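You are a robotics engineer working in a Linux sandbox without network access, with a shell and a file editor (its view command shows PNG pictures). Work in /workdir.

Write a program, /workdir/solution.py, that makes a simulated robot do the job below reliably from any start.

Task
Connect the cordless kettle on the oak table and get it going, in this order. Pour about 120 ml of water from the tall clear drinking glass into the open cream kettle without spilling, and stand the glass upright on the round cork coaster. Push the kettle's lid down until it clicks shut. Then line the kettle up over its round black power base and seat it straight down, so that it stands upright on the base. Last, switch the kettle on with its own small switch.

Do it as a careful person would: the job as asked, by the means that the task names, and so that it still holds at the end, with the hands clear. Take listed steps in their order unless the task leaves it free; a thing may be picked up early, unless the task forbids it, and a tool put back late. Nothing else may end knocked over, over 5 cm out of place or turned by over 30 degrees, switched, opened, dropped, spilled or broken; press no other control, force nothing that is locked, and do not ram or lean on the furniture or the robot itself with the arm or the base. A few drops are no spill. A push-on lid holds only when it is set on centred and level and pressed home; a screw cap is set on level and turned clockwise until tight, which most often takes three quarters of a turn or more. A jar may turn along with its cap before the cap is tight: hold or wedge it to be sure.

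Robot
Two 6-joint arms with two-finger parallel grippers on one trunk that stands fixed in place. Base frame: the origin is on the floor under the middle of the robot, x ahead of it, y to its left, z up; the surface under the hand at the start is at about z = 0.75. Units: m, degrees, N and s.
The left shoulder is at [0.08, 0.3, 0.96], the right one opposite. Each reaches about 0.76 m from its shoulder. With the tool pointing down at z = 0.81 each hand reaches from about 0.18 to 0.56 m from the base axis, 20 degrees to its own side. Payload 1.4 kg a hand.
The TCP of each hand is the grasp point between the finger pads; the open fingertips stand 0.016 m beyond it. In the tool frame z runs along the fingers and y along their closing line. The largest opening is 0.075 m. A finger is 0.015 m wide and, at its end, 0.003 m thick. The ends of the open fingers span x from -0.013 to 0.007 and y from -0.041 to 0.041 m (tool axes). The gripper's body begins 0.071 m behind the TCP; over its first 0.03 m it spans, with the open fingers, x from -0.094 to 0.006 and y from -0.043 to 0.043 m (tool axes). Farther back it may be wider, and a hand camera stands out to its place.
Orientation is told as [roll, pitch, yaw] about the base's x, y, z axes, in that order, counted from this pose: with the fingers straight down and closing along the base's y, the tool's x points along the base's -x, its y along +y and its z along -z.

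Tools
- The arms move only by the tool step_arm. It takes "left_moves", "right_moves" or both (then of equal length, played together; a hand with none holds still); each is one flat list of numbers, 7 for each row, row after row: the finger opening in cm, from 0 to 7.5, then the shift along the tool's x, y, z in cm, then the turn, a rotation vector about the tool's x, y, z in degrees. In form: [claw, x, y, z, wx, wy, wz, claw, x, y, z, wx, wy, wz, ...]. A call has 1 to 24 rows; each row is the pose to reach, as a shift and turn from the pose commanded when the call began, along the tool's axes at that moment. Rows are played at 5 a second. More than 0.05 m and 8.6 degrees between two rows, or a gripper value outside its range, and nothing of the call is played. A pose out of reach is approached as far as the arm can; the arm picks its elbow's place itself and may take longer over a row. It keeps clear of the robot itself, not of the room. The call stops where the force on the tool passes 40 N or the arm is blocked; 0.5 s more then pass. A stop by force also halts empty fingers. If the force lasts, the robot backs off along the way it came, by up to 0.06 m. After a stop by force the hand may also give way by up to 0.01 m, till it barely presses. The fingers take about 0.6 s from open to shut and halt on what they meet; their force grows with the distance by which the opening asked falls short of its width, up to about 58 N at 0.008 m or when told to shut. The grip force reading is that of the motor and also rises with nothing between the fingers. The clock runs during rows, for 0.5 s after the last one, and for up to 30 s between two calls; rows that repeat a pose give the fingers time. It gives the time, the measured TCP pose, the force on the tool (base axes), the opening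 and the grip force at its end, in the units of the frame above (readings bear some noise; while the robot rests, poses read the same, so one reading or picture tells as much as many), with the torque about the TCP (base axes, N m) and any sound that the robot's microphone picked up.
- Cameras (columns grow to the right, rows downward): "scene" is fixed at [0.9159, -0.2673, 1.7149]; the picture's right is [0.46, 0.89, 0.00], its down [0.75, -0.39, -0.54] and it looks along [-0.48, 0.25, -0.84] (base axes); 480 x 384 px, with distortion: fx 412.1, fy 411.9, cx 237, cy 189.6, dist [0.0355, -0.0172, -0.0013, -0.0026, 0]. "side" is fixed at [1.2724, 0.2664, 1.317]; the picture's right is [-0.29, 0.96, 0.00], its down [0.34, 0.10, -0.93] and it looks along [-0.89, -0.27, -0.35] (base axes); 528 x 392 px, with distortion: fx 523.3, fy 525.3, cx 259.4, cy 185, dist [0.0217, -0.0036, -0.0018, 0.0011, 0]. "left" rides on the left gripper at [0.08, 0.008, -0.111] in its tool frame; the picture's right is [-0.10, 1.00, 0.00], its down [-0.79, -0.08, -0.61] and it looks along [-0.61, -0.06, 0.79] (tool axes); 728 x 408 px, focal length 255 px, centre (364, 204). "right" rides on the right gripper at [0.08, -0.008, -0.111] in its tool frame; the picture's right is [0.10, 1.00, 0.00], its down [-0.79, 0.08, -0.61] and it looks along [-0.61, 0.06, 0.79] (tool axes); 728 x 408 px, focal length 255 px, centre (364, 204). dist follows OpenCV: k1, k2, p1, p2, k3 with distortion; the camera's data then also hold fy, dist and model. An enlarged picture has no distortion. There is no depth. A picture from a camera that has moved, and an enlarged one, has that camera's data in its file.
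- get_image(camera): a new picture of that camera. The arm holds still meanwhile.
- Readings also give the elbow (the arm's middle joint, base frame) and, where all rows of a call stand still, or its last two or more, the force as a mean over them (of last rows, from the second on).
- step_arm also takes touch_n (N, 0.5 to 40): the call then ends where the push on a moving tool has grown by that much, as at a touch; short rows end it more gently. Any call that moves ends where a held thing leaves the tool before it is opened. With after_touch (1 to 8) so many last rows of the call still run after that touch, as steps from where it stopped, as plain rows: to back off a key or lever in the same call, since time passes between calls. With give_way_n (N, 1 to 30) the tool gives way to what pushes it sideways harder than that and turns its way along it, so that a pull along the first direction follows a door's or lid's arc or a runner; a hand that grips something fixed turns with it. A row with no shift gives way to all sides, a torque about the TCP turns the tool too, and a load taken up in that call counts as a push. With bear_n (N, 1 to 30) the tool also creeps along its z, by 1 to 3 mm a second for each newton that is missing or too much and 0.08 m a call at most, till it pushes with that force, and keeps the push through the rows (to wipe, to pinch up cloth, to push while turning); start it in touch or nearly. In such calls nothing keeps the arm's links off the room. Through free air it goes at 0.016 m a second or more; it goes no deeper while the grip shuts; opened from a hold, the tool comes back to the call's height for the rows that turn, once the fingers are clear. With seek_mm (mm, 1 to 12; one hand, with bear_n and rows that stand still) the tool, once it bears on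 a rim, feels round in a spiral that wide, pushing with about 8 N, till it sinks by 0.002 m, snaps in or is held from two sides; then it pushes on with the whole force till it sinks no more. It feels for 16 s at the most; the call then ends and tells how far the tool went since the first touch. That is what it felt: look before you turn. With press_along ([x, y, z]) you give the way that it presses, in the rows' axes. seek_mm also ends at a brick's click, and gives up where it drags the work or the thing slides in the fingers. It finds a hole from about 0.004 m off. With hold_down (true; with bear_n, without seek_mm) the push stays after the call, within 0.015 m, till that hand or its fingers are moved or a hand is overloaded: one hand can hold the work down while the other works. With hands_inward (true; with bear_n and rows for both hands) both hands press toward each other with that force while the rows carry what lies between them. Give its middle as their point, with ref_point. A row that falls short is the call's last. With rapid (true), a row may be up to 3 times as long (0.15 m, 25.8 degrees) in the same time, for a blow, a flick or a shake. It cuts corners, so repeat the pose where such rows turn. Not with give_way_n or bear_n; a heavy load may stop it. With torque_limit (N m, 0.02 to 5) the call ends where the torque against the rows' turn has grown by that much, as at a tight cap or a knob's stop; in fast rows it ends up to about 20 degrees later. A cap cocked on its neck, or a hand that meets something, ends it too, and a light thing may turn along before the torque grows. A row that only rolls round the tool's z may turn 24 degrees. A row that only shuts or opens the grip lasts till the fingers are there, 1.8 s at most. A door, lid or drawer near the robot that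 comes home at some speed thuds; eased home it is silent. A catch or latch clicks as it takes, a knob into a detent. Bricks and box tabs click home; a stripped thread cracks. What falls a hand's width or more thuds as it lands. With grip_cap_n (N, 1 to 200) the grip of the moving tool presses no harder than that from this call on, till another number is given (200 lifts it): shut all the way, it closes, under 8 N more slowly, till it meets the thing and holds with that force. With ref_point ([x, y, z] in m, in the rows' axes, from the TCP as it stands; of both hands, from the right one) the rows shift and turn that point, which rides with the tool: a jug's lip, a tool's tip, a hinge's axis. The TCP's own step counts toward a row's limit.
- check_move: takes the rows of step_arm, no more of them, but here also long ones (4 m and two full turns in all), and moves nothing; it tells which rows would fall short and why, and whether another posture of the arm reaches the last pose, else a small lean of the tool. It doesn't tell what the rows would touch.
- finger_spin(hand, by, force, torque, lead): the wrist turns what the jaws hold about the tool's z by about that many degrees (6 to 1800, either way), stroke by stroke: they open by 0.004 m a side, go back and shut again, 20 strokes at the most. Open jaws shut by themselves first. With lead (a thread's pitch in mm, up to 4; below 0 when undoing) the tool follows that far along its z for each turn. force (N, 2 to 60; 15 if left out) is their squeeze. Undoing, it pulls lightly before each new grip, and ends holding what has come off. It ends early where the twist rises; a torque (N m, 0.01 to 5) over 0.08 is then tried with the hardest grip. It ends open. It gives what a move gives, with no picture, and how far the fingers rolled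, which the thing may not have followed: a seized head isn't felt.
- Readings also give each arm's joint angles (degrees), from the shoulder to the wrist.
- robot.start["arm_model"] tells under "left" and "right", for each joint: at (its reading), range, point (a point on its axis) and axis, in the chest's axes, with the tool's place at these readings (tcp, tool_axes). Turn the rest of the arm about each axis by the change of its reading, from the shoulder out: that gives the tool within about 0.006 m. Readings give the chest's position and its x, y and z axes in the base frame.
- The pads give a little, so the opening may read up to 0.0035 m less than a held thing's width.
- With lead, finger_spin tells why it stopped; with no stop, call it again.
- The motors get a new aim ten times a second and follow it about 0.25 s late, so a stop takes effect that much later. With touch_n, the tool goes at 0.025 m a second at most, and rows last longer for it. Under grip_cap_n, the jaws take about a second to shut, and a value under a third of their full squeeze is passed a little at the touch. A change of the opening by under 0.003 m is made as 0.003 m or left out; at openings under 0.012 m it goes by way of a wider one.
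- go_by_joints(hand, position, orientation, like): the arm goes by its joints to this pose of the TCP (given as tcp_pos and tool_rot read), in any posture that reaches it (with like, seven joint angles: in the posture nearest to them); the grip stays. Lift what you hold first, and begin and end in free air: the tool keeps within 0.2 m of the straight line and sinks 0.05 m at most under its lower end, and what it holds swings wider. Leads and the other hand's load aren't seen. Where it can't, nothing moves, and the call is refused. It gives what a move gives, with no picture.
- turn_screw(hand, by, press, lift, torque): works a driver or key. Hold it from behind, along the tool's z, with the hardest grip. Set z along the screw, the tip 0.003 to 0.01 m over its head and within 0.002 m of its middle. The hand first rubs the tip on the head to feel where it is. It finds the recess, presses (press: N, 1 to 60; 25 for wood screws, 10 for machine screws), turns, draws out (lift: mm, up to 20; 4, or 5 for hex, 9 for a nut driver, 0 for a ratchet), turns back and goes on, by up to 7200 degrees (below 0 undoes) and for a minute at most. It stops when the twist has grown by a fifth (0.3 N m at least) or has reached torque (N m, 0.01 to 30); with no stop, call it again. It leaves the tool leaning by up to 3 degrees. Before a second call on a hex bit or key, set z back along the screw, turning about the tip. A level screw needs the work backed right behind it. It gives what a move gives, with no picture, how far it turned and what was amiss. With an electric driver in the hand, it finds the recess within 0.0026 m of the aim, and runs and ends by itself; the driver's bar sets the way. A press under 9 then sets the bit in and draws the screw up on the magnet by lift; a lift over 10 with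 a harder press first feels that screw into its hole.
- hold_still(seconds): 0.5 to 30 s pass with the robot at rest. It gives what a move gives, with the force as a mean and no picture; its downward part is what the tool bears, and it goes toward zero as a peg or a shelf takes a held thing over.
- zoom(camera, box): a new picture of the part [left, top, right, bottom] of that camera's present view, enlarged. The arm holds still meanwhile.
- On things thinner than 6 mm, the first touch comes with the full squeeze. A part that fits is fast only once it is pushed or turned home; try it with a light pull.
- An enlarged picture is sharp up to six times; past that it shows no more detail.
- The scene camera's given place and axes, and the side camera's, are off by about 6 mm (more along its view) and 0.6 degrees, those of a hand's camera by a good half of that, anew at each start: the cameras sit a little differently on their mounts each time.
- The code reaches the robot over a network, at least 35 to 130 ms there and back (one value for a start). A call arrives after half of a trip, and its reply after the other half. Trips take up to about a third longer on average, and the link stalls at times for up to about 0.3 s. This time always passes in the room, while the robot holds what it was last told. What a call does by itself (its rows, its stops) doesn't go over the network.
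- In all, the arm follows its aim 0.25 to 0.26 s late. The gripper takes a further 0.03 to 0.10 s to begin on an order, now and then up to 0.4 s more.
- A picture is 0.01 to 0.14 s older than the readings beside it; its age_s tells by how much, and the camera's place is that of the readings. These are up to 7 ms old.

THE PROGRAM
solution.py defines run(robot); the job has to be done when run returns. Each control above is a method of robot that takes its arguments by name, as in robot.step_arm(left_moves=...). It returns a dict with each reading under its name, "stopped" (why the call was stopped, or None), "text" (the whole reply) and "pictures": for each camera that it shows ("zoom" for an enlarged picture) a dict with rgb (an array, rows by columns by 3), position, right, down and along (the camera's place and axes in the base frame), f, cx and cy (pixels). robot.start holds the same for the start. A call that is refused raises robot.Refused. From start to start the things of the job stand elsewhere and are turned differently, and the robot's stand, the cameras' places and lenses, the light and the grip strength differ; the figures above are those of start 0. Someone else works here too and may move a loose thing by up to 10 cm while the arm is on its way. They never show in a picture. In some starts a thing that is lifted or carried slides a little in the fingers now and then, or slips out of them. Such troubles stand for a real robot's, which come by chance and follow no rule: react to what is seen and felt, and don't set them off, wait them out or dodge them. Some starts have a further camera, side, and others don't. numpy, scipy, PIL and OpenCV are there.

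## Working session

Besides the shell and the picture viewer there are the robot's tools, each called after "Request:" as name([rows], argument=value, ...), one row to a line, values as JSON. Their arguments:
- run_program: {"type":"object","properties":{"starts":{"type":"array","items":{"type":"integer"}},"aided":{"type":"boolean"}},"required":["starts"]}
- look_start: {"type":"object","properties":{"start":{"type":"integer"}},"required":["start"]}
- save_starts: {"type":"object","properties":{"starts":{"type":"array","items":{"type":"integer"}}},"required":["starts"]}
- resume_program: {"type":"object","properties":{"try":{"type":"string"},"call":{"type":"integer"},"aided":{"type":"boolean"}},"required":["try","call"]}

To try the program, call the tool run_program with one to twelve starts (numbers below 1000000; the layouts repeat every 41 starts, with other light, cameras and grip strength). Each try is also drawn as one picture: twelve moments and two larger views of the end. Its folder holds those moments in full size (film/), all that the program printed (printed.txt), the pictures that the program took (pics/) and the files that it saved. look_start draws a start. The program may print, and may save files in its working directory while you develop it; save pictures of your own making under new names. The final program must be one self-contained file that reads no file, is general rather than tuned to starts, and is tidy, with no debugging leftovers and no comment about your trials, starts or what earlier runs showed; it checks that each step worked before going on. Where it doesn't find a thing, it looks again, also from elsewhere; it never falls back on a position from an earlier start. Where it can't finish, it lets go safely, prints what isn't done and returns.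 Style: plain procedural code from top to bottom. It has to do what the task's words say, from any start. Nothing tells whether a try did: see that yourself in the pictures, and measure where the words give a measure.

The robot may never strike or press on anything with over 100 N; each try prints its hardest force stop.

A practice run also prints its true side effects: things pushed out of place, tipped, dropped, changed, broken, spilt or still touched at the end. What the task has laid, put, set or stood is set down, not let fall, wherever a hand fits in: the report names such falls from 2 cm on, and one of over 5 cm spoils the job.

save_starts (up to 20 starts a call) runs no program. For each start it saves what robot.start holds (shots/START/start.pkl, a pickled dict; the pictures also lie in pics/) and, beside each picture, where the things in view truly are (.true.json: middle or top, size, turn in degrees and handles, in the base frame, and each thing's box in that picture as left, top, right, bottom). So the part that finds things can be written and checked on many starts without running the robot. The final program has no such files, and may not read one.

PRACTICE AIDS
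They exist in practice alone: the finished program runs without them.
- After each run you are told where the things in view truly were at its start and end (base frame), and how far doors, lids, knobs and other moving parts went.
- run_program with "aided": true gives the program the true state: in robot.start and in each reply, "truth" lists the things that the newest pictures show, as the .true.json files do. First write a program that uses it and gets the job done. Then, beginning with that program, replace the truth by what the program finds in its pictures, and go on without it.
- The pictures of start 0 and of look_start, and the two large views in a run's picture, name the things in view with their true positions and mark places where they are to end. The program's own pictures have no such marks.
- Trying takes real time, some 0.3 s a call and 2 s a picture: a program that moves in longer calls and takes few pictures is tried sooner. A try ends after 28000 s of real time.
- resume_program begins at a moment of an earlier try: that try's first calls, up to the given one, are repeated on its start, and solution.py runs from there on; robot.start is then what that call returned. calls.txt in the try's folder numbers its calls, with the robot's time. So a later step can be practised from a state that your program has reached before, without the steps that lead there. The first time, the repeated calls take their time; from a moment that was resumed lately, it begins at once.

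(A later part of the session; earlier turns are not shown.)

Request:
run_program(starts=[2001,2002,2003,2004,2005,2006,2007,2008,2009,2010,2011,2012], aided=false)

```text
start 2001: the program ran to its end; ended at 243 s after 202 calls; force stops 0; side effects: none; picture: runs/046_start2001/film.png
truly, at the start (base frame, m): tall glass middle [0.388, -0.167, 0.838], turned 58.0 degrees; kettle middle [0.485, 0.006, 0.848], turned -4.0 degrees; coaster middle [0.566, -0.181, 0.753], turned 174.0 degrees; kettle lid middle [0.507, 0.005, 1.006], turned to 81.8 degrees (shut 0.0, open 82.0); kettle base top [0.452, 0.348, 0.767], turned 3.0 degrees; kettle switch middle [0.502, -0.092, 0.772], turned to 0.0 degrees (shut 0.0, open 14.0); sugar bowl lid middle [0.38, -0.36, 0.826], turned 90.0 degrees; sugar bowl middle [0.38, -0.36, 0.782], turned 90.0 degrees; kettle base middle [0.452, 0.348, 0.761], turned 3.0 degrees; kettle plug middle [0.37, 0.508, 0.89], turned 0.0 degrees; kettle base cord middle [0.458, 0.467, 0.779]; upholstery button middle [0.625, -0.39, 0.758], turned 90.0 degrees; iron plug middle [0.62, 0.508, 0.89], turned 0.0 degrees; water jug middle [0.4, -0.6, 0.855], turned 120.0 degrees; lid middle [0.66, -0.6, 0.839], turned 90.0 degrees; iron heat dial middle [0.78, 0.185, 0.835], turned to 0.0 degrees (shut 0.0, open 270.0)
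truly, at the end (base frame, m): tall glass middle [0.572, -0.183, 0.844], turned 18.0 degrees; kettle middle [0.436, 0.319, 0.864], turned -119.0 degrees; coaster middle [0.566, -0.181, 0.753], turned 174.0 degrees; kettle lid middle [0.451, 0.343, 0.965], turned to -0.0 degrees (shut 0.0, open 82.0); kettle base top [0.452, 0.348, 0.767], turned 3.0 degrees; kettle switch middle [0.342, 0.346, 0.779], turned to 14.0 degrees (shut 0.0, open 14.0); sugar bowl lid middle [0.38, -0.36, 0.826], turned 90.0 degrees; kettle plug middle [0.37, 0.508, 0.89], turned 0.0 degrees; sugar bowl middle [0.38, -0.36, 0.782], turned 90.0 degrees; kettle base middle [0.452, 0.348, 0.761], turned 3.0 degrees; kettle base cord middle [0.458, 0.467, 0.779]; water jug middle [0.4, -0.6, 0.855], turned 120.0 degrees
truly, parts that move: kettle lid turns from 0 (shut) to 82 (open) degrees: 81.8 at the start, -0 to 81.9 on the way, -0 at the end; kettle switch turns from 0 (shut) to 14 (open) degrees: 0 at the start, 0 to 14 on the way, 14 at the end; iron heat dial turns from 0 (shut) to 270 (open) degrees: 0 at the start, 0 to 0 on the way, 0 at the end
Poured about 129 ml.
All steps are done.

start 2002: the program ran to its end; ended at 203 s after 169 calls; force stops 0; side effects: none; picture: runs/046_start2002/film.png
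truly, at the start (base frame, m): tall glass middle [0.34, -0.193, 0.838], turned 179.0 degrees; kettle middle [0.458, -0.007, 0.848], turned 15.0 degrees; coaster middle [0.527, -0.176, 0.753], turned 89.0 degrees; kettle lid middle [0.479, -0.001, 1.006], turned to 81.8 degrees (shut 0.0, open 82.0); kettle base top [0.398, 0.276, 0.767], turned 114.0 degrees; kettle switch middle [0.507, -0.094, 0.772], turned to 0.0 degrees (shut 0.0, open 14.0); sugar bowl lid middle [0.38, -0.36, 0.826], turned 90.0 degrees; sugar bowl middle [0.38, -0.36, 0.782], turned 90.0 degrees; kettle base middle [0.398, 0.276, 0.761], turned 114.0 degrees; kettle base cord middle [0.333, 0.444, 0.773]; kettle plug middle [0.37, 0.508, 0.89], turned 0.0 degrees; upholstery button middle [0.625, -0.39, 0.758], turned 90.0 degrees; iron plug middle [0.62, 0.508, 0.89], turned 0.0 degrees; water jug middle [0.4, -0.6, 0.855], turned 120.0 degrees; upholstery button middle [0.62, -0.5, 0.758], turned 90.0 degrees; upholstery button middle [0.67, -0.45, 0.758], turned 90.0 degrees
truly, at the end (base frame, m): tall glass middle [0.526, -0.175, 0.844], turned 144.0 degrees; kettle middle [0.378, 0.249, 0.864], turned -129.0 degrees; coaster middle [0.527, -0.176, 0.753], turned 89.0 degrees; kettle lid middle [0.396, 0.27, 0.965], turned to -0.0 degrees (shut 0.0, open 82.0); kettle base top [0.398, 0.276, 0.767], turned 114.0 degrees; kettle switch middle [0.29, 0.291, 0.779], turned to 14.0 degrees (shut 0.0, open 14.0); sugar bowl lid middle [0.38, -0.36, 0.826], turned 90.0 degrees; kettle plug middle [0.37, 0.508, 0.89], turned 0.0 degrees; sugar bowl middle [0.38, -0.36, 0.782], turned 90.0 degrees; kettle base cord middle [0.333, 0.444, 0.773]; kettle base middle [0.398, 0.276, 0.761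], turned 114.0 degrees; water jug middle [0.4, -0.6, 0.855], turned 120.0 degrees
truly, parts that move: kettle lid turns from 0 (shut) to 82 (open) degrees: 81.8 at the start, -0 to 81.9 on the way, -0 at the end; kettle switch turns from 0 (shut) to 14 (open) degrees: 0 at the start, 0 to 14 on the way, 14 at the end; iron heat dial turns from 0 (shut) to 270 (open) degrees: 0 at the start, 0 to 0 on the way, 0 at the end
Poured about 117 ml.
All steps are done.

start 2003: the program ran to its end; ended at 258 s after 204 calls; force stops 0; side effects: none; picture: runs/046_start2003/film.png
truly, at the start (base frame, m): tall glass middle [0.406, -0.14, 0.838], turned -165.0 degrees; kettle middle [0.527, 0.016, 0.848], turned -171.0 degrees; coaster middle [0.585, -0.234, 0.753], turned 73.0 degrees; kettle lid middle [0.506, 0.013, 1.006], turned to 81.8 degrees (shut 0.0, open 82.0); kettle base top [0.44, 0.246, 0.767], turned 99.0 degrees; kettle switch middle [0.489, 0.108, 0.772], turned to 0.0 degrees (shut 0.0, open 14.0); sugar bowl lid middle [0.43, -0.31, 0.826], turned 90.0 degrees; sugar bowl middle [0.43, -0.31, 0.782], turned 90.0 degrees; kettle base middle [0.44, 0.246, 0.761], turned 99.0 degrees; kettle base cord middle [0.395, 0.45, 0.779]; water jug middle [0.45, -0.55, 0.855], turned 120.0 degrees; upholstery button middle [0.675, -0.34, 0.758], turned 90.0 degrees; upholstery button middle [0.67, -0.45, 0.758], turned 90.0 degrees; upholstery button middle [0.72, -0.4, 0.758], turned 90.0 degrees; iron plug middle [0.67, 0.558, 0.89], turned 0.0 degrees; dial middle [0.6, -0.63, 0.798], turned to 0.0 degrees (shut 0.0, open 355.0)
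truly, at the end (base frame, m): tall glass middle [0.585, -0.239, 0.844], turned 127.0 degrees; kettle middle [0.417, 0.224, 0.864], turned -134.0 degrees; coaster middle [0.585, -0.234, 0.753], turned 73.0 degrees; kettle lid middle [0.437, 0.244, 0.965], turned to -0.0 degrees (shut 0.0, open 82.0); kettle base top [0.44, 0.246, 0.767], turned 99.0 degrees; kettle switch middle [0.332, 0.274, 0.779], turned to 14.0 degrees (shut 0.0, open 14.0); sugar bowl lid middle [0.43, -0.31, 0.826], turned 90.0 degrees; sugar bowl middle [0.43, -0.31, 0.782], turned 90.0 degrees; kettle plug middle [0.42, 0.558, 0.89], turned 0.0 degrees; kettle base cord middle [0.395, 0.45, 0.779]; kettle base middle [0.44, 0.246, 0.761], turned 99.0 degrees; water jug middle [0.45, -0.55, 0.855], turned 120.0 degrees
truly, parts that move: kettle lid turns from 0 (shut) to 82 (open) degrees: 81.8 at the start, -0 to 82 on the way, -0 at the end; kettle switch turns from 0 (shut) to 14 (open) degrees: 0 at the start, 0 to 14 on the way, 14 at the end; dial turns from 0 (shut) to 355 (open) degrees: 0 at the start, 0 to 0 on the way, 0 at the end; iron heat dial turns from 0 (shut) to 270 (open) degrees: 0 at the start, 0 to 0 on the way, 0 at the end
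Poured about 116 ml.
All steps are done.

start 2004: the program ran to its end; ended at 251 s after 205 calls; force stops 0; side effects: none; picture: runs/046_start2004/film.png
truly, at the start (base frame, m): tall glass middle [0.409, -0.183, 0.838], turned 108.0 degrees; kettle middle [0.523, 0.02, 0.848], turned -8.0 degrees; coaster middle [0.617, -0.213, 0.753], turned 144.0 degrees; kettle lid middle [0.545, 0.017, 1.006], turned to 81.8 degrees (shut 0.0, open 82.0); kettle base top [0.519, 0.401, 0.767], turned -174.0 degrees; kettle switch middle [0.533, -0.079, 0.772], turned to 0.0 degrees (shut 0.0, open 14.0); sugar bowl lid middle [0.43, -0.31, 0.826], turned 90.0 degrees; sugar bowl middle [0.43, -0.31, 0.782], turned 90.0 degrees; kettle base cord middle [0.408, 0.453, 0.78]; kettle base middle [0.519, 0.401, 0.761], turned -174.0 degrees; kettle plug middle [0.42, 0.558, 0.89], turned 0.0 degrees; water jug middle [0.45, -0.55, 0.855], turned 120.0 degrees; upholstery button middle [0.675, -0.34, 0.758], turned 90.0 degrees; upholstery button middle [0.67, -0.45, 0.758], turned 90.0 degrees; upholstery button middle [0.72, -0.4, 0.758], turned 90.0 degrees; iron plug middle [0.67, 0.558, 0.89], turned 0.0 degrees
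truly, at the end (base frame, m): tall glass middle [0.612, -0.209, 0.844], turned -148.0 degrees; kettle middle [0.508, 0.37, 0.864], turned -110.0 degrees; coaster middle [0.618, -0.213, 0.753], turned 144.0 degrees; kettle lid middle [0.518, 0.396, 0.965], turned to -0.0 degrees (shut 0.0, open 82.0); kettle base top [0.519, 0.401, 0.767], turned -174.0 degrees; kettle switch middle [0.41, 0.379, 0.779], turned to 14.0 degrees (shut 0.0, open 14.0); sugar bowl lid middle [0.43, -0.31, 0.826], turned 90.0 degrees; sugar bowl middle [0.43, -0.31, 0.782], turned 90.0 degrees; kettle plug middle [0.42, 0.558, 0.89], turned 0.0 degrees; kettle base cord middle [0.408, 0.453, 0.78]; water jug middle [0.45, -0.55, 0.855], turned 120.0 degrees; kettle base middle [0.519, 0.401, 0.761], turned -174.0 degrees
truly, parts that move: kettle lid turns from 0 (shut) to 82 (open) degrees: 81.8 at the start, -0 to 81.9 on the way, -0 at the end; kettle switch turns from 0 (shut) to 14 (open) degrees: 0 at the start, 0 to 14 on the way, 14 at the end; dial turns from 0 (shut) to 355 (open) degrees: 0 at the start, 0 to 0 on the way, 0 at the end; iron heat dial turns from 0 (shut) to 270 (open) degrees: 0 at the start, 0 to 0 on the way, 0 at the end
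Poured about 121 ml.
All steps are done.

start 2005: the program ran to its end; ended at 254 s after 206 calls; force stops 0; side effects: none; picture: runs/046_start2005/film.png
truly, at the start (base frame, m): tall glass middle [0.483, -0.263, 0.838], turned 168.0 degrees; kettle middle [0.532, 0.006, 0.848], turned -18.0 degrees; coaster middle [0.644, -0.334, 0.753], turned -90.0 degrees; kettle lid middle [0.553, 0.0, 1.006], turned to 81.8 degrees (shut 0.0, open 82.0); kettle base top [0.524, 0.286, 0.767], turned 28.0 degrees; kettle switch middle [0.525, -0.093, 0.772], turned to 0.0 degrees (shut 0.0, open 14.0); kettle base middle [0.524, 0.286, 0.761], turned 28.0 degrees; sugar bowl lid middle [0.48, -0.36, 0.826], turned 90.0 degrees; kettle plug middle [0.47, 0.508, 0.89], turned 0.0 degrees; sugar bowl middle [0.48, -0.36, 0.782], turned 90.0 degrees; kettle base cord middle [0.52, 0.455, 0.774]; water jug middle [0.5, -0.6, 0.855], turned 120.0 degrees; iron plug middle [0.72, 0.508, 0.89], turned 0.0 degrees; upholstery button middle [0.725, -0.39, 0.758], turned 90.0 degrees
truly, at the end (base frame, m): tall glass middle [0.643, -0.336, 0.844], turned 168.0 degrees; kettle middle [0.506, 0.263, 0.864], turned -124.0 degrees; coaster middle [0.644, -0.334, 0.753], turned -90.0 degrees; kettle lid middle [0.522, 0.286, 0.965], turned to -0.0 degrees (shut 0.0, open 82.0); kettle base top [0.524, 0.286, 0.767], turned 28.0 degrees; kettle switch middle [0.413, 0.297, 0.779], turned to 14.0 degrees (shut 0.0, open 14.0); kettle plug middle [0.47, 0.508, 0.89], turned 0.0 degrees; sugar bowl lid middle [0.48, -0.36, 0.826], turned 90.0 degrees; sugar bowl middle [0.48, -0.36, 0.782], turned 90.0 degrees; kettle base middle [0.524, 0.286, 0.761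], turned 28.0 degrees; kettle base cord middle [0.52, 0.455, 0.774]
truly, parts that move: kettle lid turns from 0 (shut) to 82 (open) degrees: 81.8 at the start, -0 to 81.8 on the way, -0 at the end; kettle switch turns from 0 (shut) to 14 (open) degrees: 0 at the start, 0 to 14 on the way, 14 at the end; iron heat dial turns from 0 (shut) to 270 (open) degrees: 0 at the start, 0 to 0 on the way, 0 at the end
Poured about 118 ml.
All steps are done.

start 2006: the program ran to its end; ended at 301 s after 225 calls; force stops 0; side effects: none; picture: runs/046_start2006/film.png
truly, at the start (base frame, m): tall glass middle [0.39, -0.12, 0.838], turned -10.0 degrees; kettle middle [0.567, 0.051, 0.848], turned -90.0 degrees; coaster middle [0.596, -0.152, 0.753], turned -170.0 degrees; kettle lid middle [0.568, 0.029, 1.006], turned to 81.8 degrees (shut 0.0, open 82.0); kettle base top [0.431, 0.411, 0.767], turned -33.0 degrees; kettle switch middle [0.471, 0.026, 0.772], turned to 0.0 degrees (shut 0.0, open 14.0); sugar bowl lid middle [0.43, -0.31, 0.826], turned 90.0 degrees; sugar bowl middle [0.43, -0.31, 0.782], turned 90.0 degrees; kettle base middle [0.431, 0.411, 0.761], turned -33.0 degrees; kettle base cord middle [0.487, 0.49, 0.779]; kettle plug middle [0.42, 0.558, 0.89], turned 0.0 degrees; water jug middle [0.45, -0.55, 0.855], turned 120.0 degrees; upholstery button middle [0.675, -0.34, 0.758], turned 90.0 degrees; upholstery button middle [0.67, -0.45, 0.758], turned 90.0 degrees; iron plug middle [0.67, 0.558, 0.89], turned 0.0 degrees; dial middle [0.6, -0.63, 0.798], turned to 0.0 degrees (shut 0.0, open 355.0)
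truly, at the end (base frame, m): tall glass middle [0.594, -0.152, 0.844], turned -52.0 degrees; kettle middle [0.419, 0.382, 0.864], turned -110.0 degrees; coaster middle [0.596, -0.152, 0.753], turned -170.0 degrees; kettle lid middle [0.429, 0.408, 0.965], turned to -0.0 degrees (shut 0.0, open 82.0); kettle base top [0.431, 0.411, 0.767], turned -33.0 degrees; kettle switch middle [0.321, 0.392, 0.779], turned to 14.0 degrees (shut 0.0, open 14.0); sugar bowl lid middle [0.43, -0.31, 0.826], turned 90.0 degrees; sugar bowl middle [0.43, -0.31, 0.782], turned 90.0 degrees; kettle plug middle [0.42, 0.558, 0.89], turned 0.0 degrees; kettle base middle [0.431, 0.411, 0.761], turned -33.0 degrees; water jug middle [0.45, -0.55, 0.855], turned 120.0 degrees; kettle base cord middle [0.487, 0.49, 0.779]
truly, parts that move: kettle lid turns from 0 (shut) to 82 (open) degrees: 81.8 at the start, -0 to 82 on the way, -0 at the end; kettle switch turns from 0 (shut) to 14 (open) degrees: 0 at the start, 0 to 14 on the way, 14 at the end; dial turns from 0 (shut) to 355 (open) degrees: 0 at the start, 0 to 0 on the way, 0 at the end; iron heat dial turns from 0 (shut) to 270 (open) degrees: 0 at the start, 0 to 0 on the way, 0 at the end
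Poured about 116 ml.
All steps are done.

start 2007: the program ran to its end; ended at 199 s after 161 calls; force stops 0; side effects: none; picture: runs/046_start2007/film.png
truly, at the start (base frame, m): tall glass middle [0.333, -0.079, 0.838], turned 31.0 degrees; kettle middle [0.492, 0.101, 0.848], turned 103.0 degrees; coaster middle [0.529, -0.172, 0.753], turned 171.0 degrees; kettle lid middle [0.487, 0.122, 1.006], turned to 81.8 degrees (shut 0.0, open 82.0); kettle base top [0.409, 0.366, 0.767], turned -4.0 degrees; kettle switch middle [0.581, 0.146, 0.772], turned to 0.0 degrees (shut 0.0, open 14.0); sugar bowl lid middle [0.38, -0.31, 0.826], turned 90.0 degrees; sugar bowl middle [0.38, -0.31, 0.782], turned 90.0 degrees; kettle base middle [0.409, 0.366, 0.761], turned -4.0 degrees; kettle base cord middle [0.441, 0.495, 0.777]; kettle plug middle [0.37, 0.558, 0.89], turned 0.0 degrees; water jug middle [0.4, -0.55, 0.855], turned 120.0 degrees; upholstery button middle [0.625, -0.34, 0.758], turned 90.0 degrees; upholstery button middle [0.62, -0.45, 0.758], turned 90.0 degrees; upholstery button middle [0.67, -0.4, 0.758], turned 90.0 degrees; iron plug middle [0.62, 0.558, 0.89], turned 0.0 degrees
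truly, at the end (base frame, m): tall glass middle [0.526, -0.177, 0.844], turned -46.0 degrees; kettle middle [0.395, 0.337, 0.864], turned -114.0 degrees; coaster middle [0.529, -0.172, 0.753], turned 171.0 degrees; kettle lid middle [0.407, 0.362, 0.965], turned to -0.0 degrees (shut 0.0, open 82.0); kettle base top [0.409, 0.366, 0.767], turned -4.0 degrees; kettle switch middle [0.299, 0.354, 0.779], turned to 14.0 degrees (shut 0.0, open 14.0); sugar bowl lid middle [0.38, -0.31, 0.826], turned 90.0 degrees; sugar bowl middle [0.38, -0.31, 0.782], turned 90.0 degrees; kettle plug middle [0.37, 0.558, 0.89], turned 0.0 degrees; kettle base middle [0.409, 0.366, 0.761], turned -4.0 degrees; water jug middle [0.4, -0.55, 0.855], turned 120.0 degrees; kettle base cord middle [0.441, 0.495, 0.777]
truly, parts that move: kettle lid turns from 0 (shut) to 82 (open) degrees: 81.8 at the start, -0 to 81.8 on the way, -0 at the end; kettle switch turns from 0 (shut) to 14 (open) degrees: 0 at the start, 0 to 14 on the way, 14 at the end; dial turns from 0 (shut) to 355 (open) degrees: 0 at the start, 0 to 0 on the way, 0 at the end; iron heat dial turns from 0 (shut) to 270 (open) degrees: 0 at the start, 0 to 0 on the way, 0 at the end
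Poured about 121 ml.
All steps are done.

start 2008: the program ran to its end; ended at 223 s after 183 calls; force stops 0; side effects: none; picture: runs/046_start2008/film.png
truly, at the start (base frame, m): tall glass middle [0.387, -0.153, 0.838], turned 111.0 degrees; kettle middle [0.49, -0.002, 0.848], turned -170.0 degrees; coaster middle [0.568, -0.242, 0.753], turned -95.0 degrees; kettle lid middle [0.469, -0.006, 1.006], turned to 81.8 degrees (shut 0.0, open 82.0); kettle base top [0.509, 0.271, 0.767], turned 146.0 degrees; kettle switch middle [0.45, 0.089, 0.772], turned to 0.0 degrees (shut 0.0, open 14.0); sugar bowl lid middle [0.43, -0.36, 0.826], turned 90.0 degrees; sugar bowl middle [0.43, -0.36, 0.782], turned 90.0 degrees; kettle base cord middle [0.402, 0.402, 0.779]; kettle base middle [0.509, 0.271, 0.761], turned 146.0 degrees; kettle plug middle [0.42, 0.508, 0.89], turned 0.0 degrees; upholstery button middle [0.675, -0.39, 0.758], turned 90.0 degrees; water jug middle [0.45, -0.6, 0.855], turned 120.0 degrees; iron plug middle [0.67, 0.508, 0.89], turned 0.0 degrees; upholstery button middle [0.67, -0.5, 0.758], turned 90.0 degrees; upholstery button middle [0.72, -0.45, 0.758], turned 90.0 degrees
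truly, at the end (base frame, m): tall glass middle [0.572, -0.245, 0.844], turned 41.0 degrees; kettle middle [0.489, 0.248, 0.864], turned -129.0 degrees; coaster middle [0.568, -0.242, 0.753], turned -95.0 degrees; kettle lid middle [0.507, 0.269, 0.965], turned to -0.0 degrees (shut 0.0, open 82.0); kettle base top [0.509, 0.271, 0.767], turned 146.0 degrees; kettle switch middle [0.4, 0.29, 0.779], turned to 14.0 degrees (shut 0.0, open 14.0); sugar bowl lid middle [0.43, -0.36, 0.826], turned 90.0 degrees; kettle plug middle [0.42, 0.508, 0.89], turned 0.0 degrees; kettle base cord middle [0.402, 0.402, 0.779]; sugar bowl middle [0.43, -0.36, 0.782], turned 90.0 degrees; kettle base middle [0.509, 0.271, 0.761], turned 146.0 degrees
truly, parts that move: kettle lid turns from 0 (shut) to 82 (open) degrees: 81.8 at the start, -0 to 82 on the way, -0 at the end; kettle switch turns from 0 (shut) to 14 (open) degrees: 0 at the start, 0 to 14 on the way, 14 at the end; iron heat dial turns from 0 (shut) to 270 (open) degrees: 0 at the start, 0 to 0 on the way, 0 at the end
Poured about 124 ml.
All steps are done.

start 2009: the program ran to its end; ended at 232 s after 185 calls; force stops 0; side effects: none; picture: runs/046_start2009/film.png
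truly, at the start (base frame, m): tall glass middle [0.517, -0.22, 0.838], turned -179.0 degrees; kettle middle [0.548, -0.017, 0.848], turned 136.0 degrees; coaster middle [0.619, -0.216, 0.753], turned 92.0 degrees; kettle lid middle [0.532, -0.002, 1.006], turned to 81.8 degrees (shut 0.0, open 82.0); kettle base top [0.431, 0.361, 0.767], turned -53.0 degrees; kettle switch middle [0.598, 0.069, 0.772], turned to 0.0 degrees (shut 0.0, open 14.0); sugar bowl lid middle [0.43, -0.36, 0.826], turned 90.0 degrees; sugar bowl middle [0.43, -0.36, 0.782], turned 90.0 degrees; kettle base middle [0.431, 0.361, 0.761], turned -53.0 degrees; kettle base cord middle [0.451, 0.4, 0.79]; kettle plug middle [0.42, 0.508, 0.89], turned 0.0 degrees; water jug middle [0.45, -0.6, 0.855], turned 120.0 degrees; upholstery button middle [0.675, -0.39, 0.758], turned 90.0 degrees; iron plug middle [0.67, 0.508, 0.89], turned 0.0 degrees; upholstery button middle [0.67, -0.5, 0.758], turned 90.0 degrees; upholstery button middle [0.72, -0.45, 0.758], turned 90.0 degrees
truly, at the end (base frame, m): tall glass middle [0.628, -0.22, 0.844], turned 169.0 degrees; kettle middle [0.418, 0.332, 0.867], turned -116.0 degrees; coaster middle [0.619, -0.216, 0.753], turned 91.0 degrees; kettle lid middle [0.426, 0.354, 0.969], turned to -0.0 degrees (shut 0.0, open 82.0); kettle base top [0.431, 0.362, 0.767], turned -54.0 degrees; kettle switch middle [0.327, 0.356, 0.777], turned to 14.0 degrees (shut 0.0, open 14.0); sugar bowl lid middle [0.43, -0.36, 0.826], turned 90.0 degrees; kettle plug middle [0.42, 0.508, 0.89], turned 0.0 degrees; sugar bowl middle [0.43, -0.36, 0.782], turned 90.0 degrees; kettle base middle [0.431, 0.362, 0.761], turned -54.0 degrees; kettle base cord middle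 [0.452, 0.403, 0.782]
truly, parts that move: kettle lid turns from 0 (shut) to 82 (open) degrees: 81.8 at the start, -0 to 81.9 on the way, -0 at the end; kettle switch turns from 0 (shut) to 14 (open) degrees: 0 at the start, 0 to 14 on the way, 14 at the end; iron heat dial turns from 0 (shut) to 270 (open) degrees: 0 at the start, 0 to 0 on the way, 0 at the end
Poured about 117 ml.
All steps are done.

start 2010: the program ran to its end; ended at 280 s after 205 calls; force stops 0; side effects: none; picture: runs/046_start2010/film.png
truly, at the start (base frame, m): tall glass middle [0.3, -0.296, 0.838], turned -166.0 degrees; kettle middle [0.437, -0.112, 0.848], turned 0.0 degrees; coaster middle [0.484, -0.305, 0.753], turned -172.0 degrees; kettle lid middle [0.459, -0.112, 1.006], turned to 81.8 degrees (shut 0.0, open 82.0); kettle base top [0.428, 0.279, 0.767], turned 98.0 degrees; kettle switch middle [0.461, -0.209, 0.772], turned to 0.0 degrees (shut 0.0, open 14.0); kettle base middle [0.428, 0.279, 0.761], turned 98.0 degrees; sugar bowl lid middle [0.33, -0.41, 0.826], turned 90.0 degrees; kettle plug middle [0.32, 0.458, 0.89], turned 0.0 degrees; sugar bowl middle [0.33, -0.41, 0.782], turned 90.0 degrees; kettle base cord middle [0.311, 0.416, 0.775]; iron plug middle [0.57, 0.458, 0.89], turned 0.0 degrees; upholstery button middle [0.575, -0.44, 0.758], turned 90.0 degrees; upholstery button middle [0.62, -0.5, 0.758], turned 90.0 degrees; upholstery button middle [0.57, -0.55, 0.758], turned 90.0 degrees; armrest cover middle [0.72, -0.216, 0.765], its own corners [[0.844, -0.373, 0.765], [0.843, -0.079, 0.765], [0.616, -0.069, 0.769], [0.616, -0.361, 0.766]], 100% lying open
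truly, at the end (base frame, m): tall glass middle [0.485, -0.306, 0.844], turned -95.0 degrees; kettle middle [0.408, 0.253, 0.864], turned -129.0 degrees; coaster middle [0.484, -0.305, 0.753], turned -172.0 degrees; kettle lid middle [0.426, 0.275, 0.965], turned to -0.0 degrees (shut 0.0, open 82.0); kettle base top [0.428, 0.279, 0.767], turned 98.0 degrees; kettle switch middle [0.319, 0.296, 0.779], turned to 14.0 degrees (shut 0.0, open 14.0); kettle plug middle [0.32, 0.458, 0.89], turned 0.0 degrees; sugar bowl lid middle [0.33, -0.41, 0.826], turned 90.0 degrees; kettle base cord middle [0.311, 0.416, 0.775]; sugar bowl middle [0.33, -0.41, 0.782], turned 90.0 degrees; kettle base middle [0.428, 0.279, 0.761], turned 98.0 degrees; iron plug middle [0.57, 0.458, 0.89], turned 0.0 degrees
truly, parts that move: kettle lid turns from 0 (shut) to 82 (open) degrees: 81.8 at the start, -0 to 82 on the way, -0 at the end; kettle switch turns from 0 (shut) to 14 (open) degrees: 0 at the start, 0 to 14 on the way, 14 at the end; iron heat dial turns from 0 (shut) to 270 (open) degrees: 0 at the start, 0 to 0 on the way, 0 at the end; linen drawer slides from 0 (shut) to 320 (open) mm: 0 at the start, 0 to 0 on the way, 0 at the end
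Poured about 117 ml.
All steps are done.

start 2011: the program ran to its end; ended at 204 s after 172 calls; force stops 0; side effects: none; picture: runs/046_start2011/film.png
truly, at the start (base frame, m): tall glass middle [0.36, -0.29, 0.838], turned 146.0 degrees; kettle middle [0.509, -0.036, 0.848], turned 174.0 degrees; coaster middle [0.568, -0.219, 0.753], turned -8.0 degrees; kettle lid middle [0.487, -0.034, 1.006], turned to 81.8 degrees (shut 0.0, open 82.0); kettle base top [0.371, 0.207, 0.767], turned -6.0 degrees; kettle switch middle [0.495, 0.063, 0.772], turned to 0.0 degrees (shut 0.0, open 14.0); kettle base cord middle [0.424, 0.355, 0.783]; sugar bowl lid middle [0.38, -0.41, 0.826], turned 90.0 degrees; kettle plug middle [0.37, 0.458, 0.89], turned 0.0 degrees; sugar bowl middle [0.38, -0.41, 0.782], turned 90.0 degrees; kettle base middle [0.371, 0.207, 0.761], turned -6.0 degrees; iron plug middle [0.62, 0.458, 0.89], turned 0.0 degrees; upholstery button middle [0.625, -0.44, 0.758], turned 90.0 degrees; upholstery button middle [0.62, -0.55, 0.758], turned 90.0 degrees; water jug middle [0.4, -0.65, 0.855], turned 120.0 degrees; upholstery button middle [0.67, -0.5, 0.758], turned 90.0 degrees
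truly, at the end (base frame, m): tall glass middle [0.566, -0.228, 0.844], turned 145.0 degrees; kettle middle [0.345, 0.188, 0.864], turned -144.0 degrees; coaster middle [0.568, -0.219, 0.753], turned -8.0 degrees; kettle lid middle [0.368, 0.204, 0.965], turned to -0.0 degrees (shut 0.0, open 82.0); kettle base top [0.371, 0.207, 0.767], turned -6.0 degrees; kettle switch middle [0.27, 0.251, 0.779], turned to 14.0 degrees (shut 0.0, open 14.0); kettle plug middle [0.37, 0.458, 0.89], turned 0.0 degrees; sugar bowl lid middle [0.38, -0.41, 0.826], turned 90.0 degrees; kettle base cord middle [0.424, 0.355, 0.783]; kettle base middle [0.371, 0.207, 0.761], turned -6.0 degrees; sugar bowl middle [0.38, -0.41, 0.782], turned 90.0 degrees; iron plug middle [0.62, 0.458, 0.89], turned 0.0 degrees
truly, parts that move: kettle lid turns from 0 (shut) to 82 (open) degrees: 81.8 at the start, -0 to 81.8 on the way, -0 at the end; kettle switch turns from 0 (shut) to 14 (open) degrees: 0 at the start, 0 to 14 on the way, 14 at the end; iron heat dial turns from 0 (shut) to 270 (open) degrees: 0 at the start, 0 to 0 on the way, 0 at the end
Poured about 119 ml.
All steps are done.

start 2012: the program ran to its end; ended at 254 s after 204 calls; force stops 0; side effects: none; picture: runs/046_start2012/film.png
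truly, at the start (base frame, m): tall glass middle [0.393, -0.133, 0.838], turned -177.0 degrees; kettle middle [0.531, 0.001, 0.848], turned 3.0 degrees; coaster middle [0.578, -0.216, 0.753], turned -17.0 degrees; kettle lid middle [0.553, 0.003, 1.006], turned to 81.8 degrees (shut 0.0, open 82.0); kettle base top [0.431, 0.411, 0.767], turned -150.0 degrees; kettle switch middle [0.56, -0.094, 0.772], turned to 0.0 degrees (shut 0.0, open 14.0); sugar bowl lid middle [0.43, -0.31, 0.826], turned 90.0 degrees; sugar bowl middle [0.43, -0.31, 0.782], turned 90.0 degrees; kettle base cord middle [0.381, 0.441, 0.791]; kettle base middle [0.431, 0.411, 0.761], turned -150.0 degrees; kettle plug middle [0.42, 0.558, 0.89], turned 0.0 degrees; water jug middle [0.45, -0.55, 0.855], turned 120.0 degrees; upholstery button middle [0.675, -0.34, 0.758], turned 90.0 degrees; upholstery button middle [0.67, -0.45, 0.758], turned 90.0 degrees; upholstery button middle [0.72, -0.4, 0.758], turned 90.0 degrees; iron plug middle [0.67, 0.558, 0.89], turned 0.0 degrees
truly, at the end (base frame, m): tall glass middle [0.575, -0.216, 0.844], turned 106.0 degrees; kettle middle [0.424, 0.379, 0.866], turned -112.0 degrees; coaster middle [0.578, -0.216, 0.753], turned -17.0 degrees; kettle lid middle [0.438, 0.402, 0.968], turned to -0.0 degrees (shut 0.0, open 82.0); kettle base top [0.431, 0.411, 0.767], turned -150.0 degrees; kettle switch middle [0.325, 0.397, 0.784], turned to 14.0 degrees (shut 0.0, open 14.0); sugar bowl lid middle [0.43, -0.31, 0.826], turned 90.0 degrees; sugar bowl middle [0.43, -0.31, 0.782], turned 90.0 degrees; kettle base cord middle [0.381, 0.444, 0.784]; kettle plug middle [0.42, 0.558, 0.89], turned 0.0 degrees; kettle base middle [0.431, 0.411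, 0.761], turned -150.0 degrees; water jug middle [0.45, -0.55, 0.855], turned 120.0 degrees
truly, parts that move: kettle lid turns from 0 (shut) to 82 (open) degrees: 81.8 at the start, -0 to 81.9 on the way, -0 at the end; kettle switch turns from 0 (shut) to 14 (open) degrees: 0 at the start, 0 to 14 on the way, 14 at the end; dial turns from 0 (shut) to 355 (open) degrees: 0 at the start, 0 to 0 on the way, 0 at the end; iron heat dial turns from 0 (shut) to 270 (open) degrees: 0 at the start, 0 to 0 on the way, 0 at the end
Poured about 119 ml.
All steps are done.
```

View /workdir/runs/046_start2009/film.png

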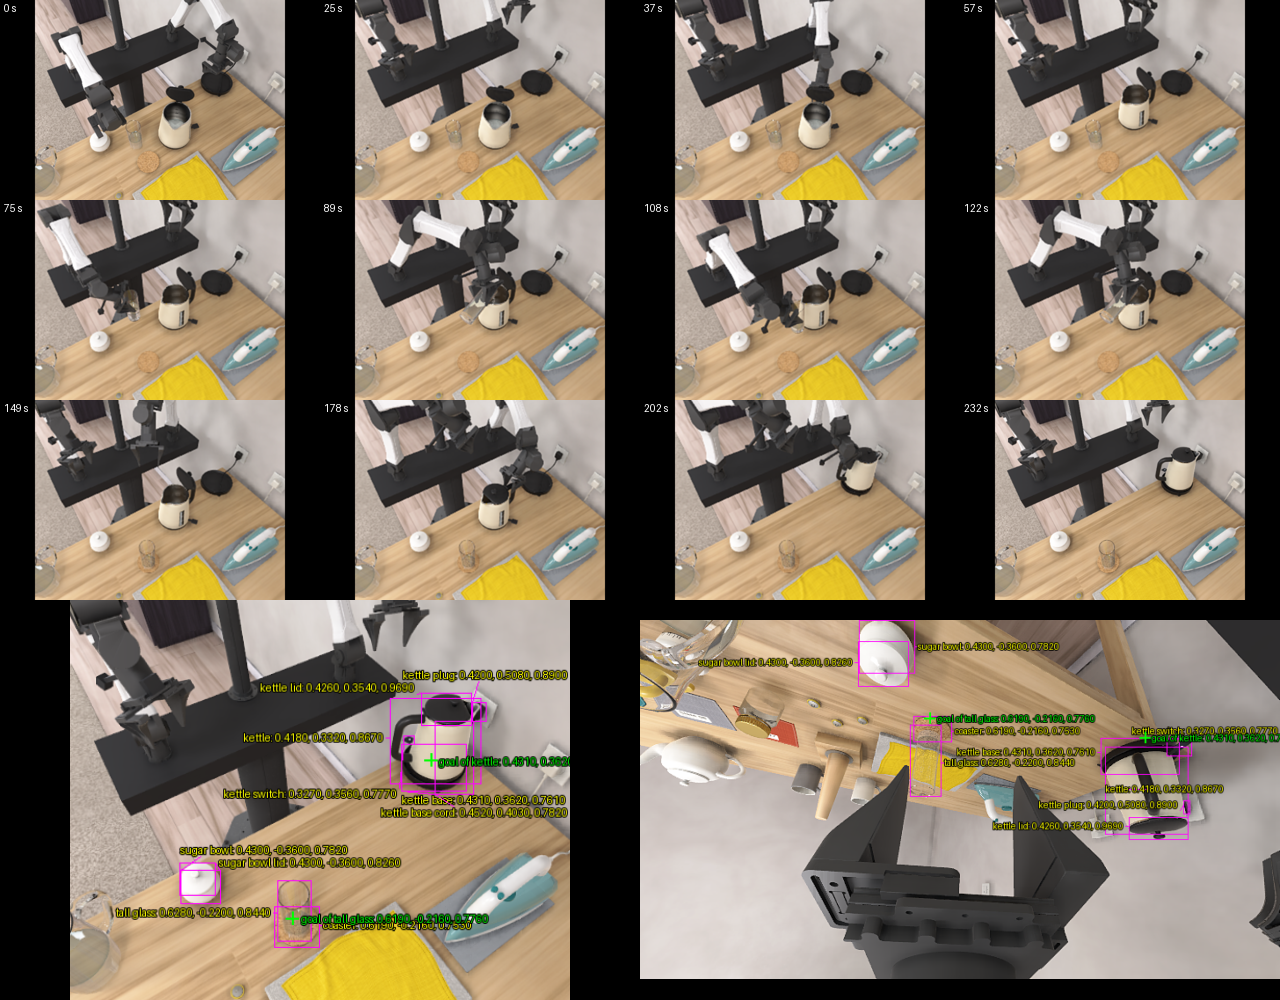

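View /workdir/runs/046_start2012/film.png

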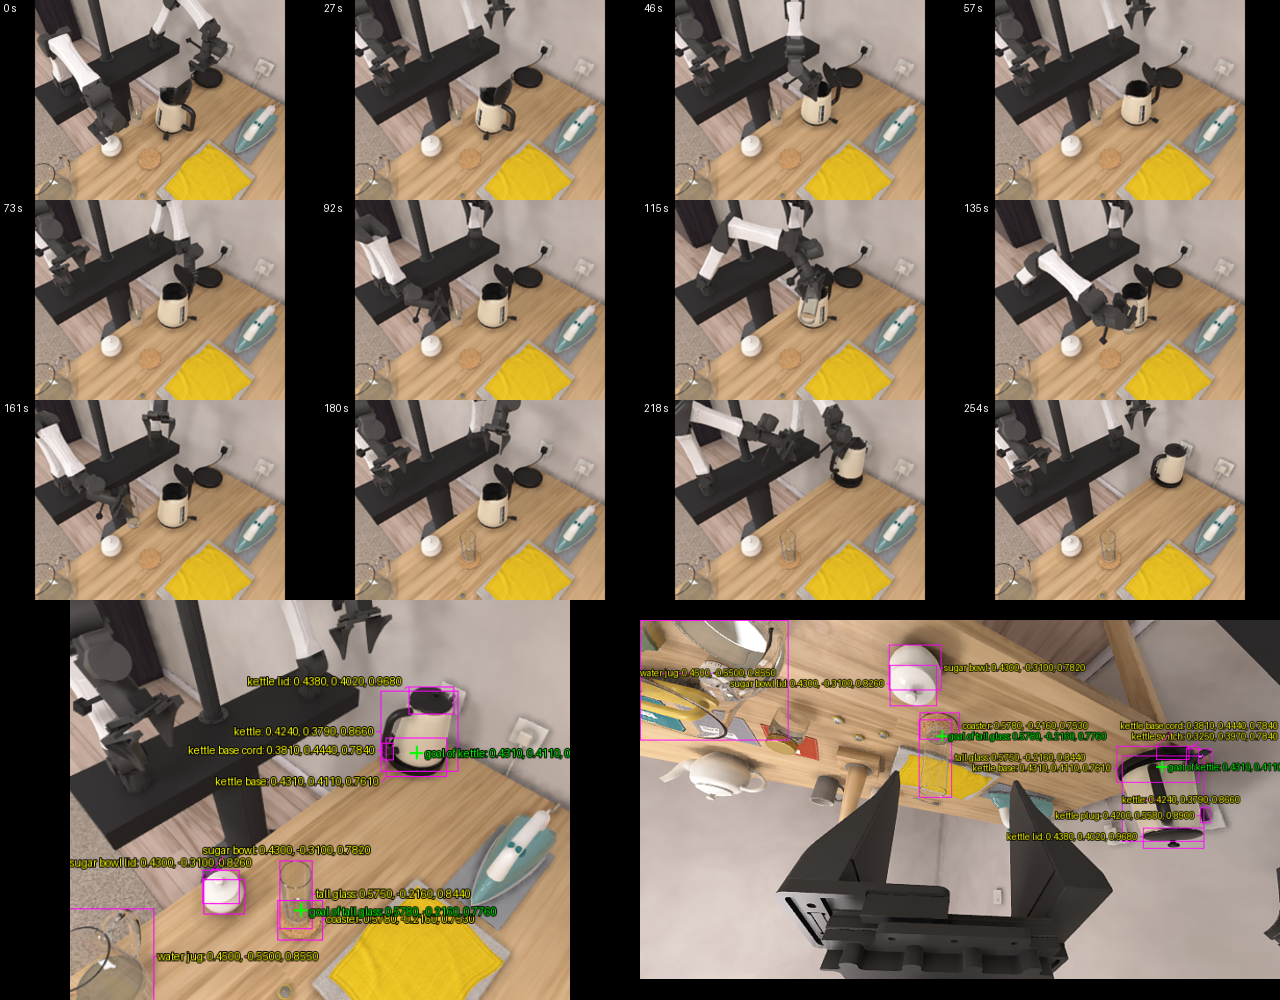

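```bash
cd /workdir; ls runs/046_start2009 runs/046_start2009/film; ls runs/046_start2009/pics | tail -30; cat dev/show.py
```

```text
runs/046_start2009:
calls.txt
film
film.png
pics
printed.txt
solution.py

runs/046_start2009/film:
00_0s.png
01_25s.png
02_37s.png
03_57s.png
04_75s.png
05_89s.png
06_108s.png
07_122s.png
08_149s.png
09_178s.png
10_202s.png
11_232s.png
180_zoom.json
180_zoom.png
181_left.json
181_left.png
184_zoom.json
184_zoom.png
185_zoom.json
185_zoom.png
186_zoom.json
186_zoom.png
187_left.json
187_left.png
191_left.json
191_left.png
192_zoom.json
192_zoom.png
193_zoom.json
193_zoom.png
194_zoom.json
194_zoom.png
197_left.json
197_left.png
201_left.json
201_left.png
203_left.json
203_left.png
205_zoom.json
205_zoom.png
209_zoom.json
209_zoom.png
from lib import *
def recall(log,i,after=True):
    l=log[i]; now['reply']=l['reply']; begin_estimate(); st=l['state']
    now.update(x=st['x'].copy(),P=st['P'].copy(),known=set(st['known']),held=st.get('held'),shaken=None); set_lid(st['lid']); return view_of(l)
def shot(log,i,names,w=480,fit=True,plain=False):
    v=recall(log,i); m=[take_in(v,n) if fit else support(v,n) for n in names if n in now['known']]
    im=bgr(v) if plain else draw(v,[n for n in names if n in now['known']]); im=cv2.resize(im,None,fx=w/im.shape[1],fy=w/im.shape[1],interpolation=cv2.INTER_AREA)
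    cv2.putText(im,'#%d %s %s'%(i,v['camera'],np.round(m,2)),(4,14),0,0.5,(0,255,255),1); return im
if __name__=='__main__':
    ims=[]
    for a in sys.argv[2:]:
        r,s,names,calls=a.split(':'); log=load(int(r),s)
        ims+=[shot(log,int(i),[n for n in names.split(',') if n],int(sys.argv[1]),plain=not names) for i in calls.split(',')]
    mont(ims,'../v/a.jpg')
```

```bash
cd /workdir; python - <<'E'
import cv2,glob,numpy as np
rows=[]
for s in (2009,2012):
    fs=sorted(glob.glob(f'runs/046_start{s}/pics/*.png'))
    z=[f for f in fs if 'zoom' in f]
    pick=z[-5:-2]+z[-1:]
    print(pick)
    rows.append(np.hstack([cv2.resize(cv2.imread(f),(400,300),interpolation=cv2.INTER_AREA) for f in pick]))
cv2.imwrite('v/a.jpg',np.vstack(rows))
E
```

```text
['runs/046_start2009/pics/192_zoom.png', 'runs/046_start2009/pics/193_zoom.png', 'runs/046_start2009/pics/194_zoom.png', 'runs/046_start2009/pics/209_zoom.png']
['runs/046_start2012/pics/215_zoom.png', 'runs/046_start2012/pics/216_zoom.png', 'runs/046_start2012/pics/217_zoom.png', 'runs/046_start2012/pics/231_zoom.png']
```

View /workdir/v/a.jpg

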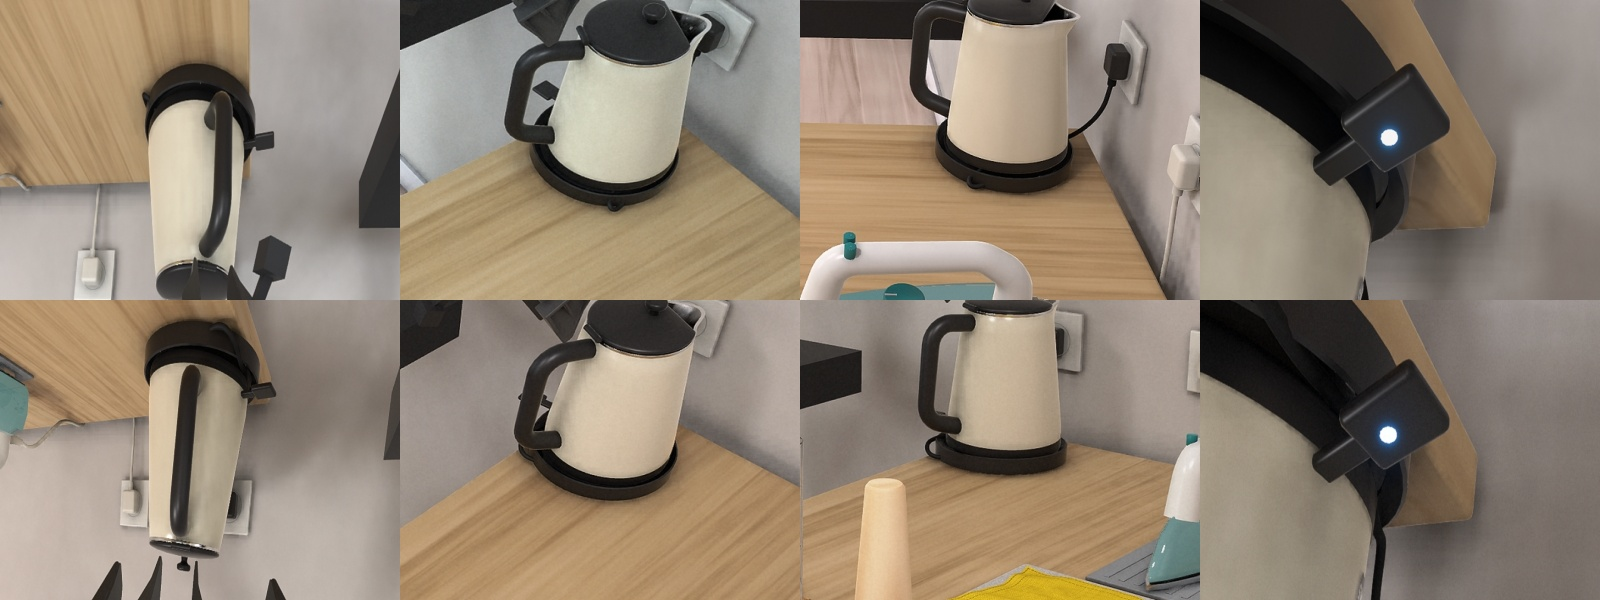

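```bash
cd /workdir; cat > dev/ends.py <<'E'
import cv2,glob,numpy as np,sys
ims=[]
for d in sorted(glob.glob(f'/workdir/runs/{sys.argv[1]}_start*')):
    f=sorted(glob.glob(d+'/film/*.png'))[-1]
    im=cv2.imread(f); h,w=im.shape[:2]
    im=cv2.resize(im[h//6:,w//6:],(400,320),interpolation=cv2.INTER_AREA)
    z=sorted(glob.glob(d+'/pics/*zoom.png'))[-1]
    im[:90,:120]=cv2.resize(cv2.imread(z),(120,90),interpolation=cv2.INTER_AREA)
    cv2.putText(im,d.split('start')[-1],(125,20),0,0.6,(0,255,255),2); ims.append(im)
while len(ims)%4: ims.append(0*ims[0])
cv2.imwrite('/workdir/v/a.jpg',np.vstack([np.hstack(ims[i:i+4]) for i in range(0,len(ims),4)]))
E
python dev/ends.py 046
```

```text
(no output)
```

View /workdir/v/a.jpg

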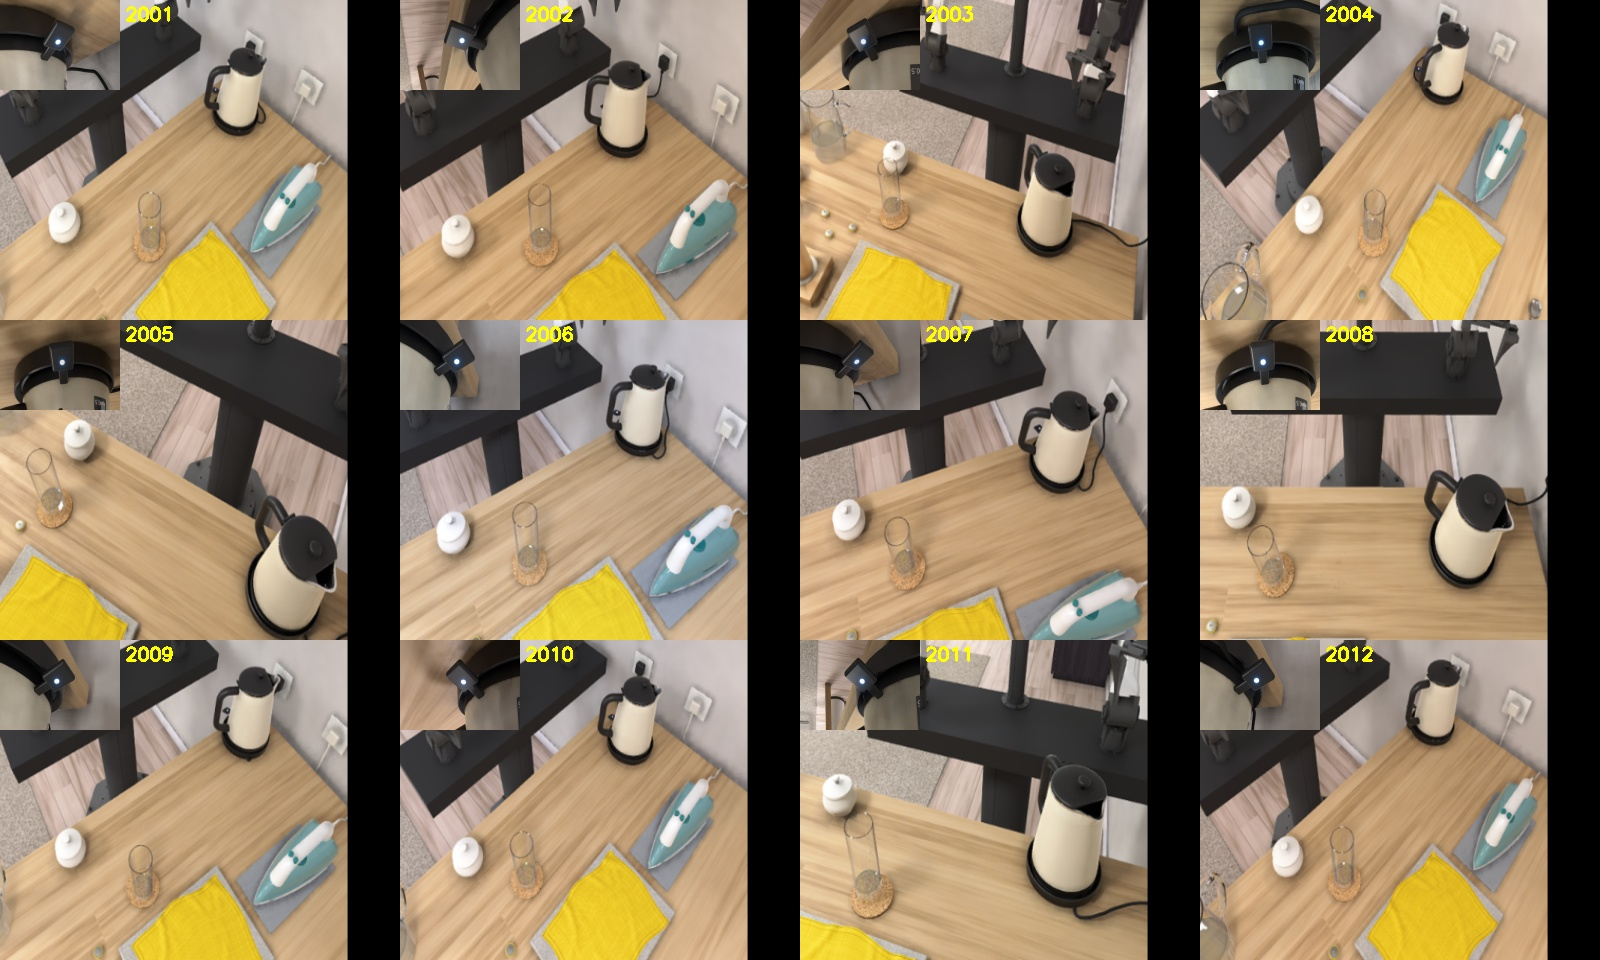

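```bash
python3 -c "
import random
random.seed(5)
L=list(range(4,33))+[14,20,25,31,5,13,19]
s=[41*random.randrange(100,24000)+l for l in L]
for i in range(0,36,12): print(s[i:i+12])"
```

```text
[840955, 347275, 485774, 931691, 880073, 716197, 43060, 629648, 338672, 875978, 73773, 214814]
[156185, 503579, 634288, 335358, 515636, 734618, 141103, 775169, 339094, 21714, 295267, 552461]
[379606, 248735, 527331, 218520, 100769, 190541, 834288, 833637, 601747, 174296, 181766, 6497]
```

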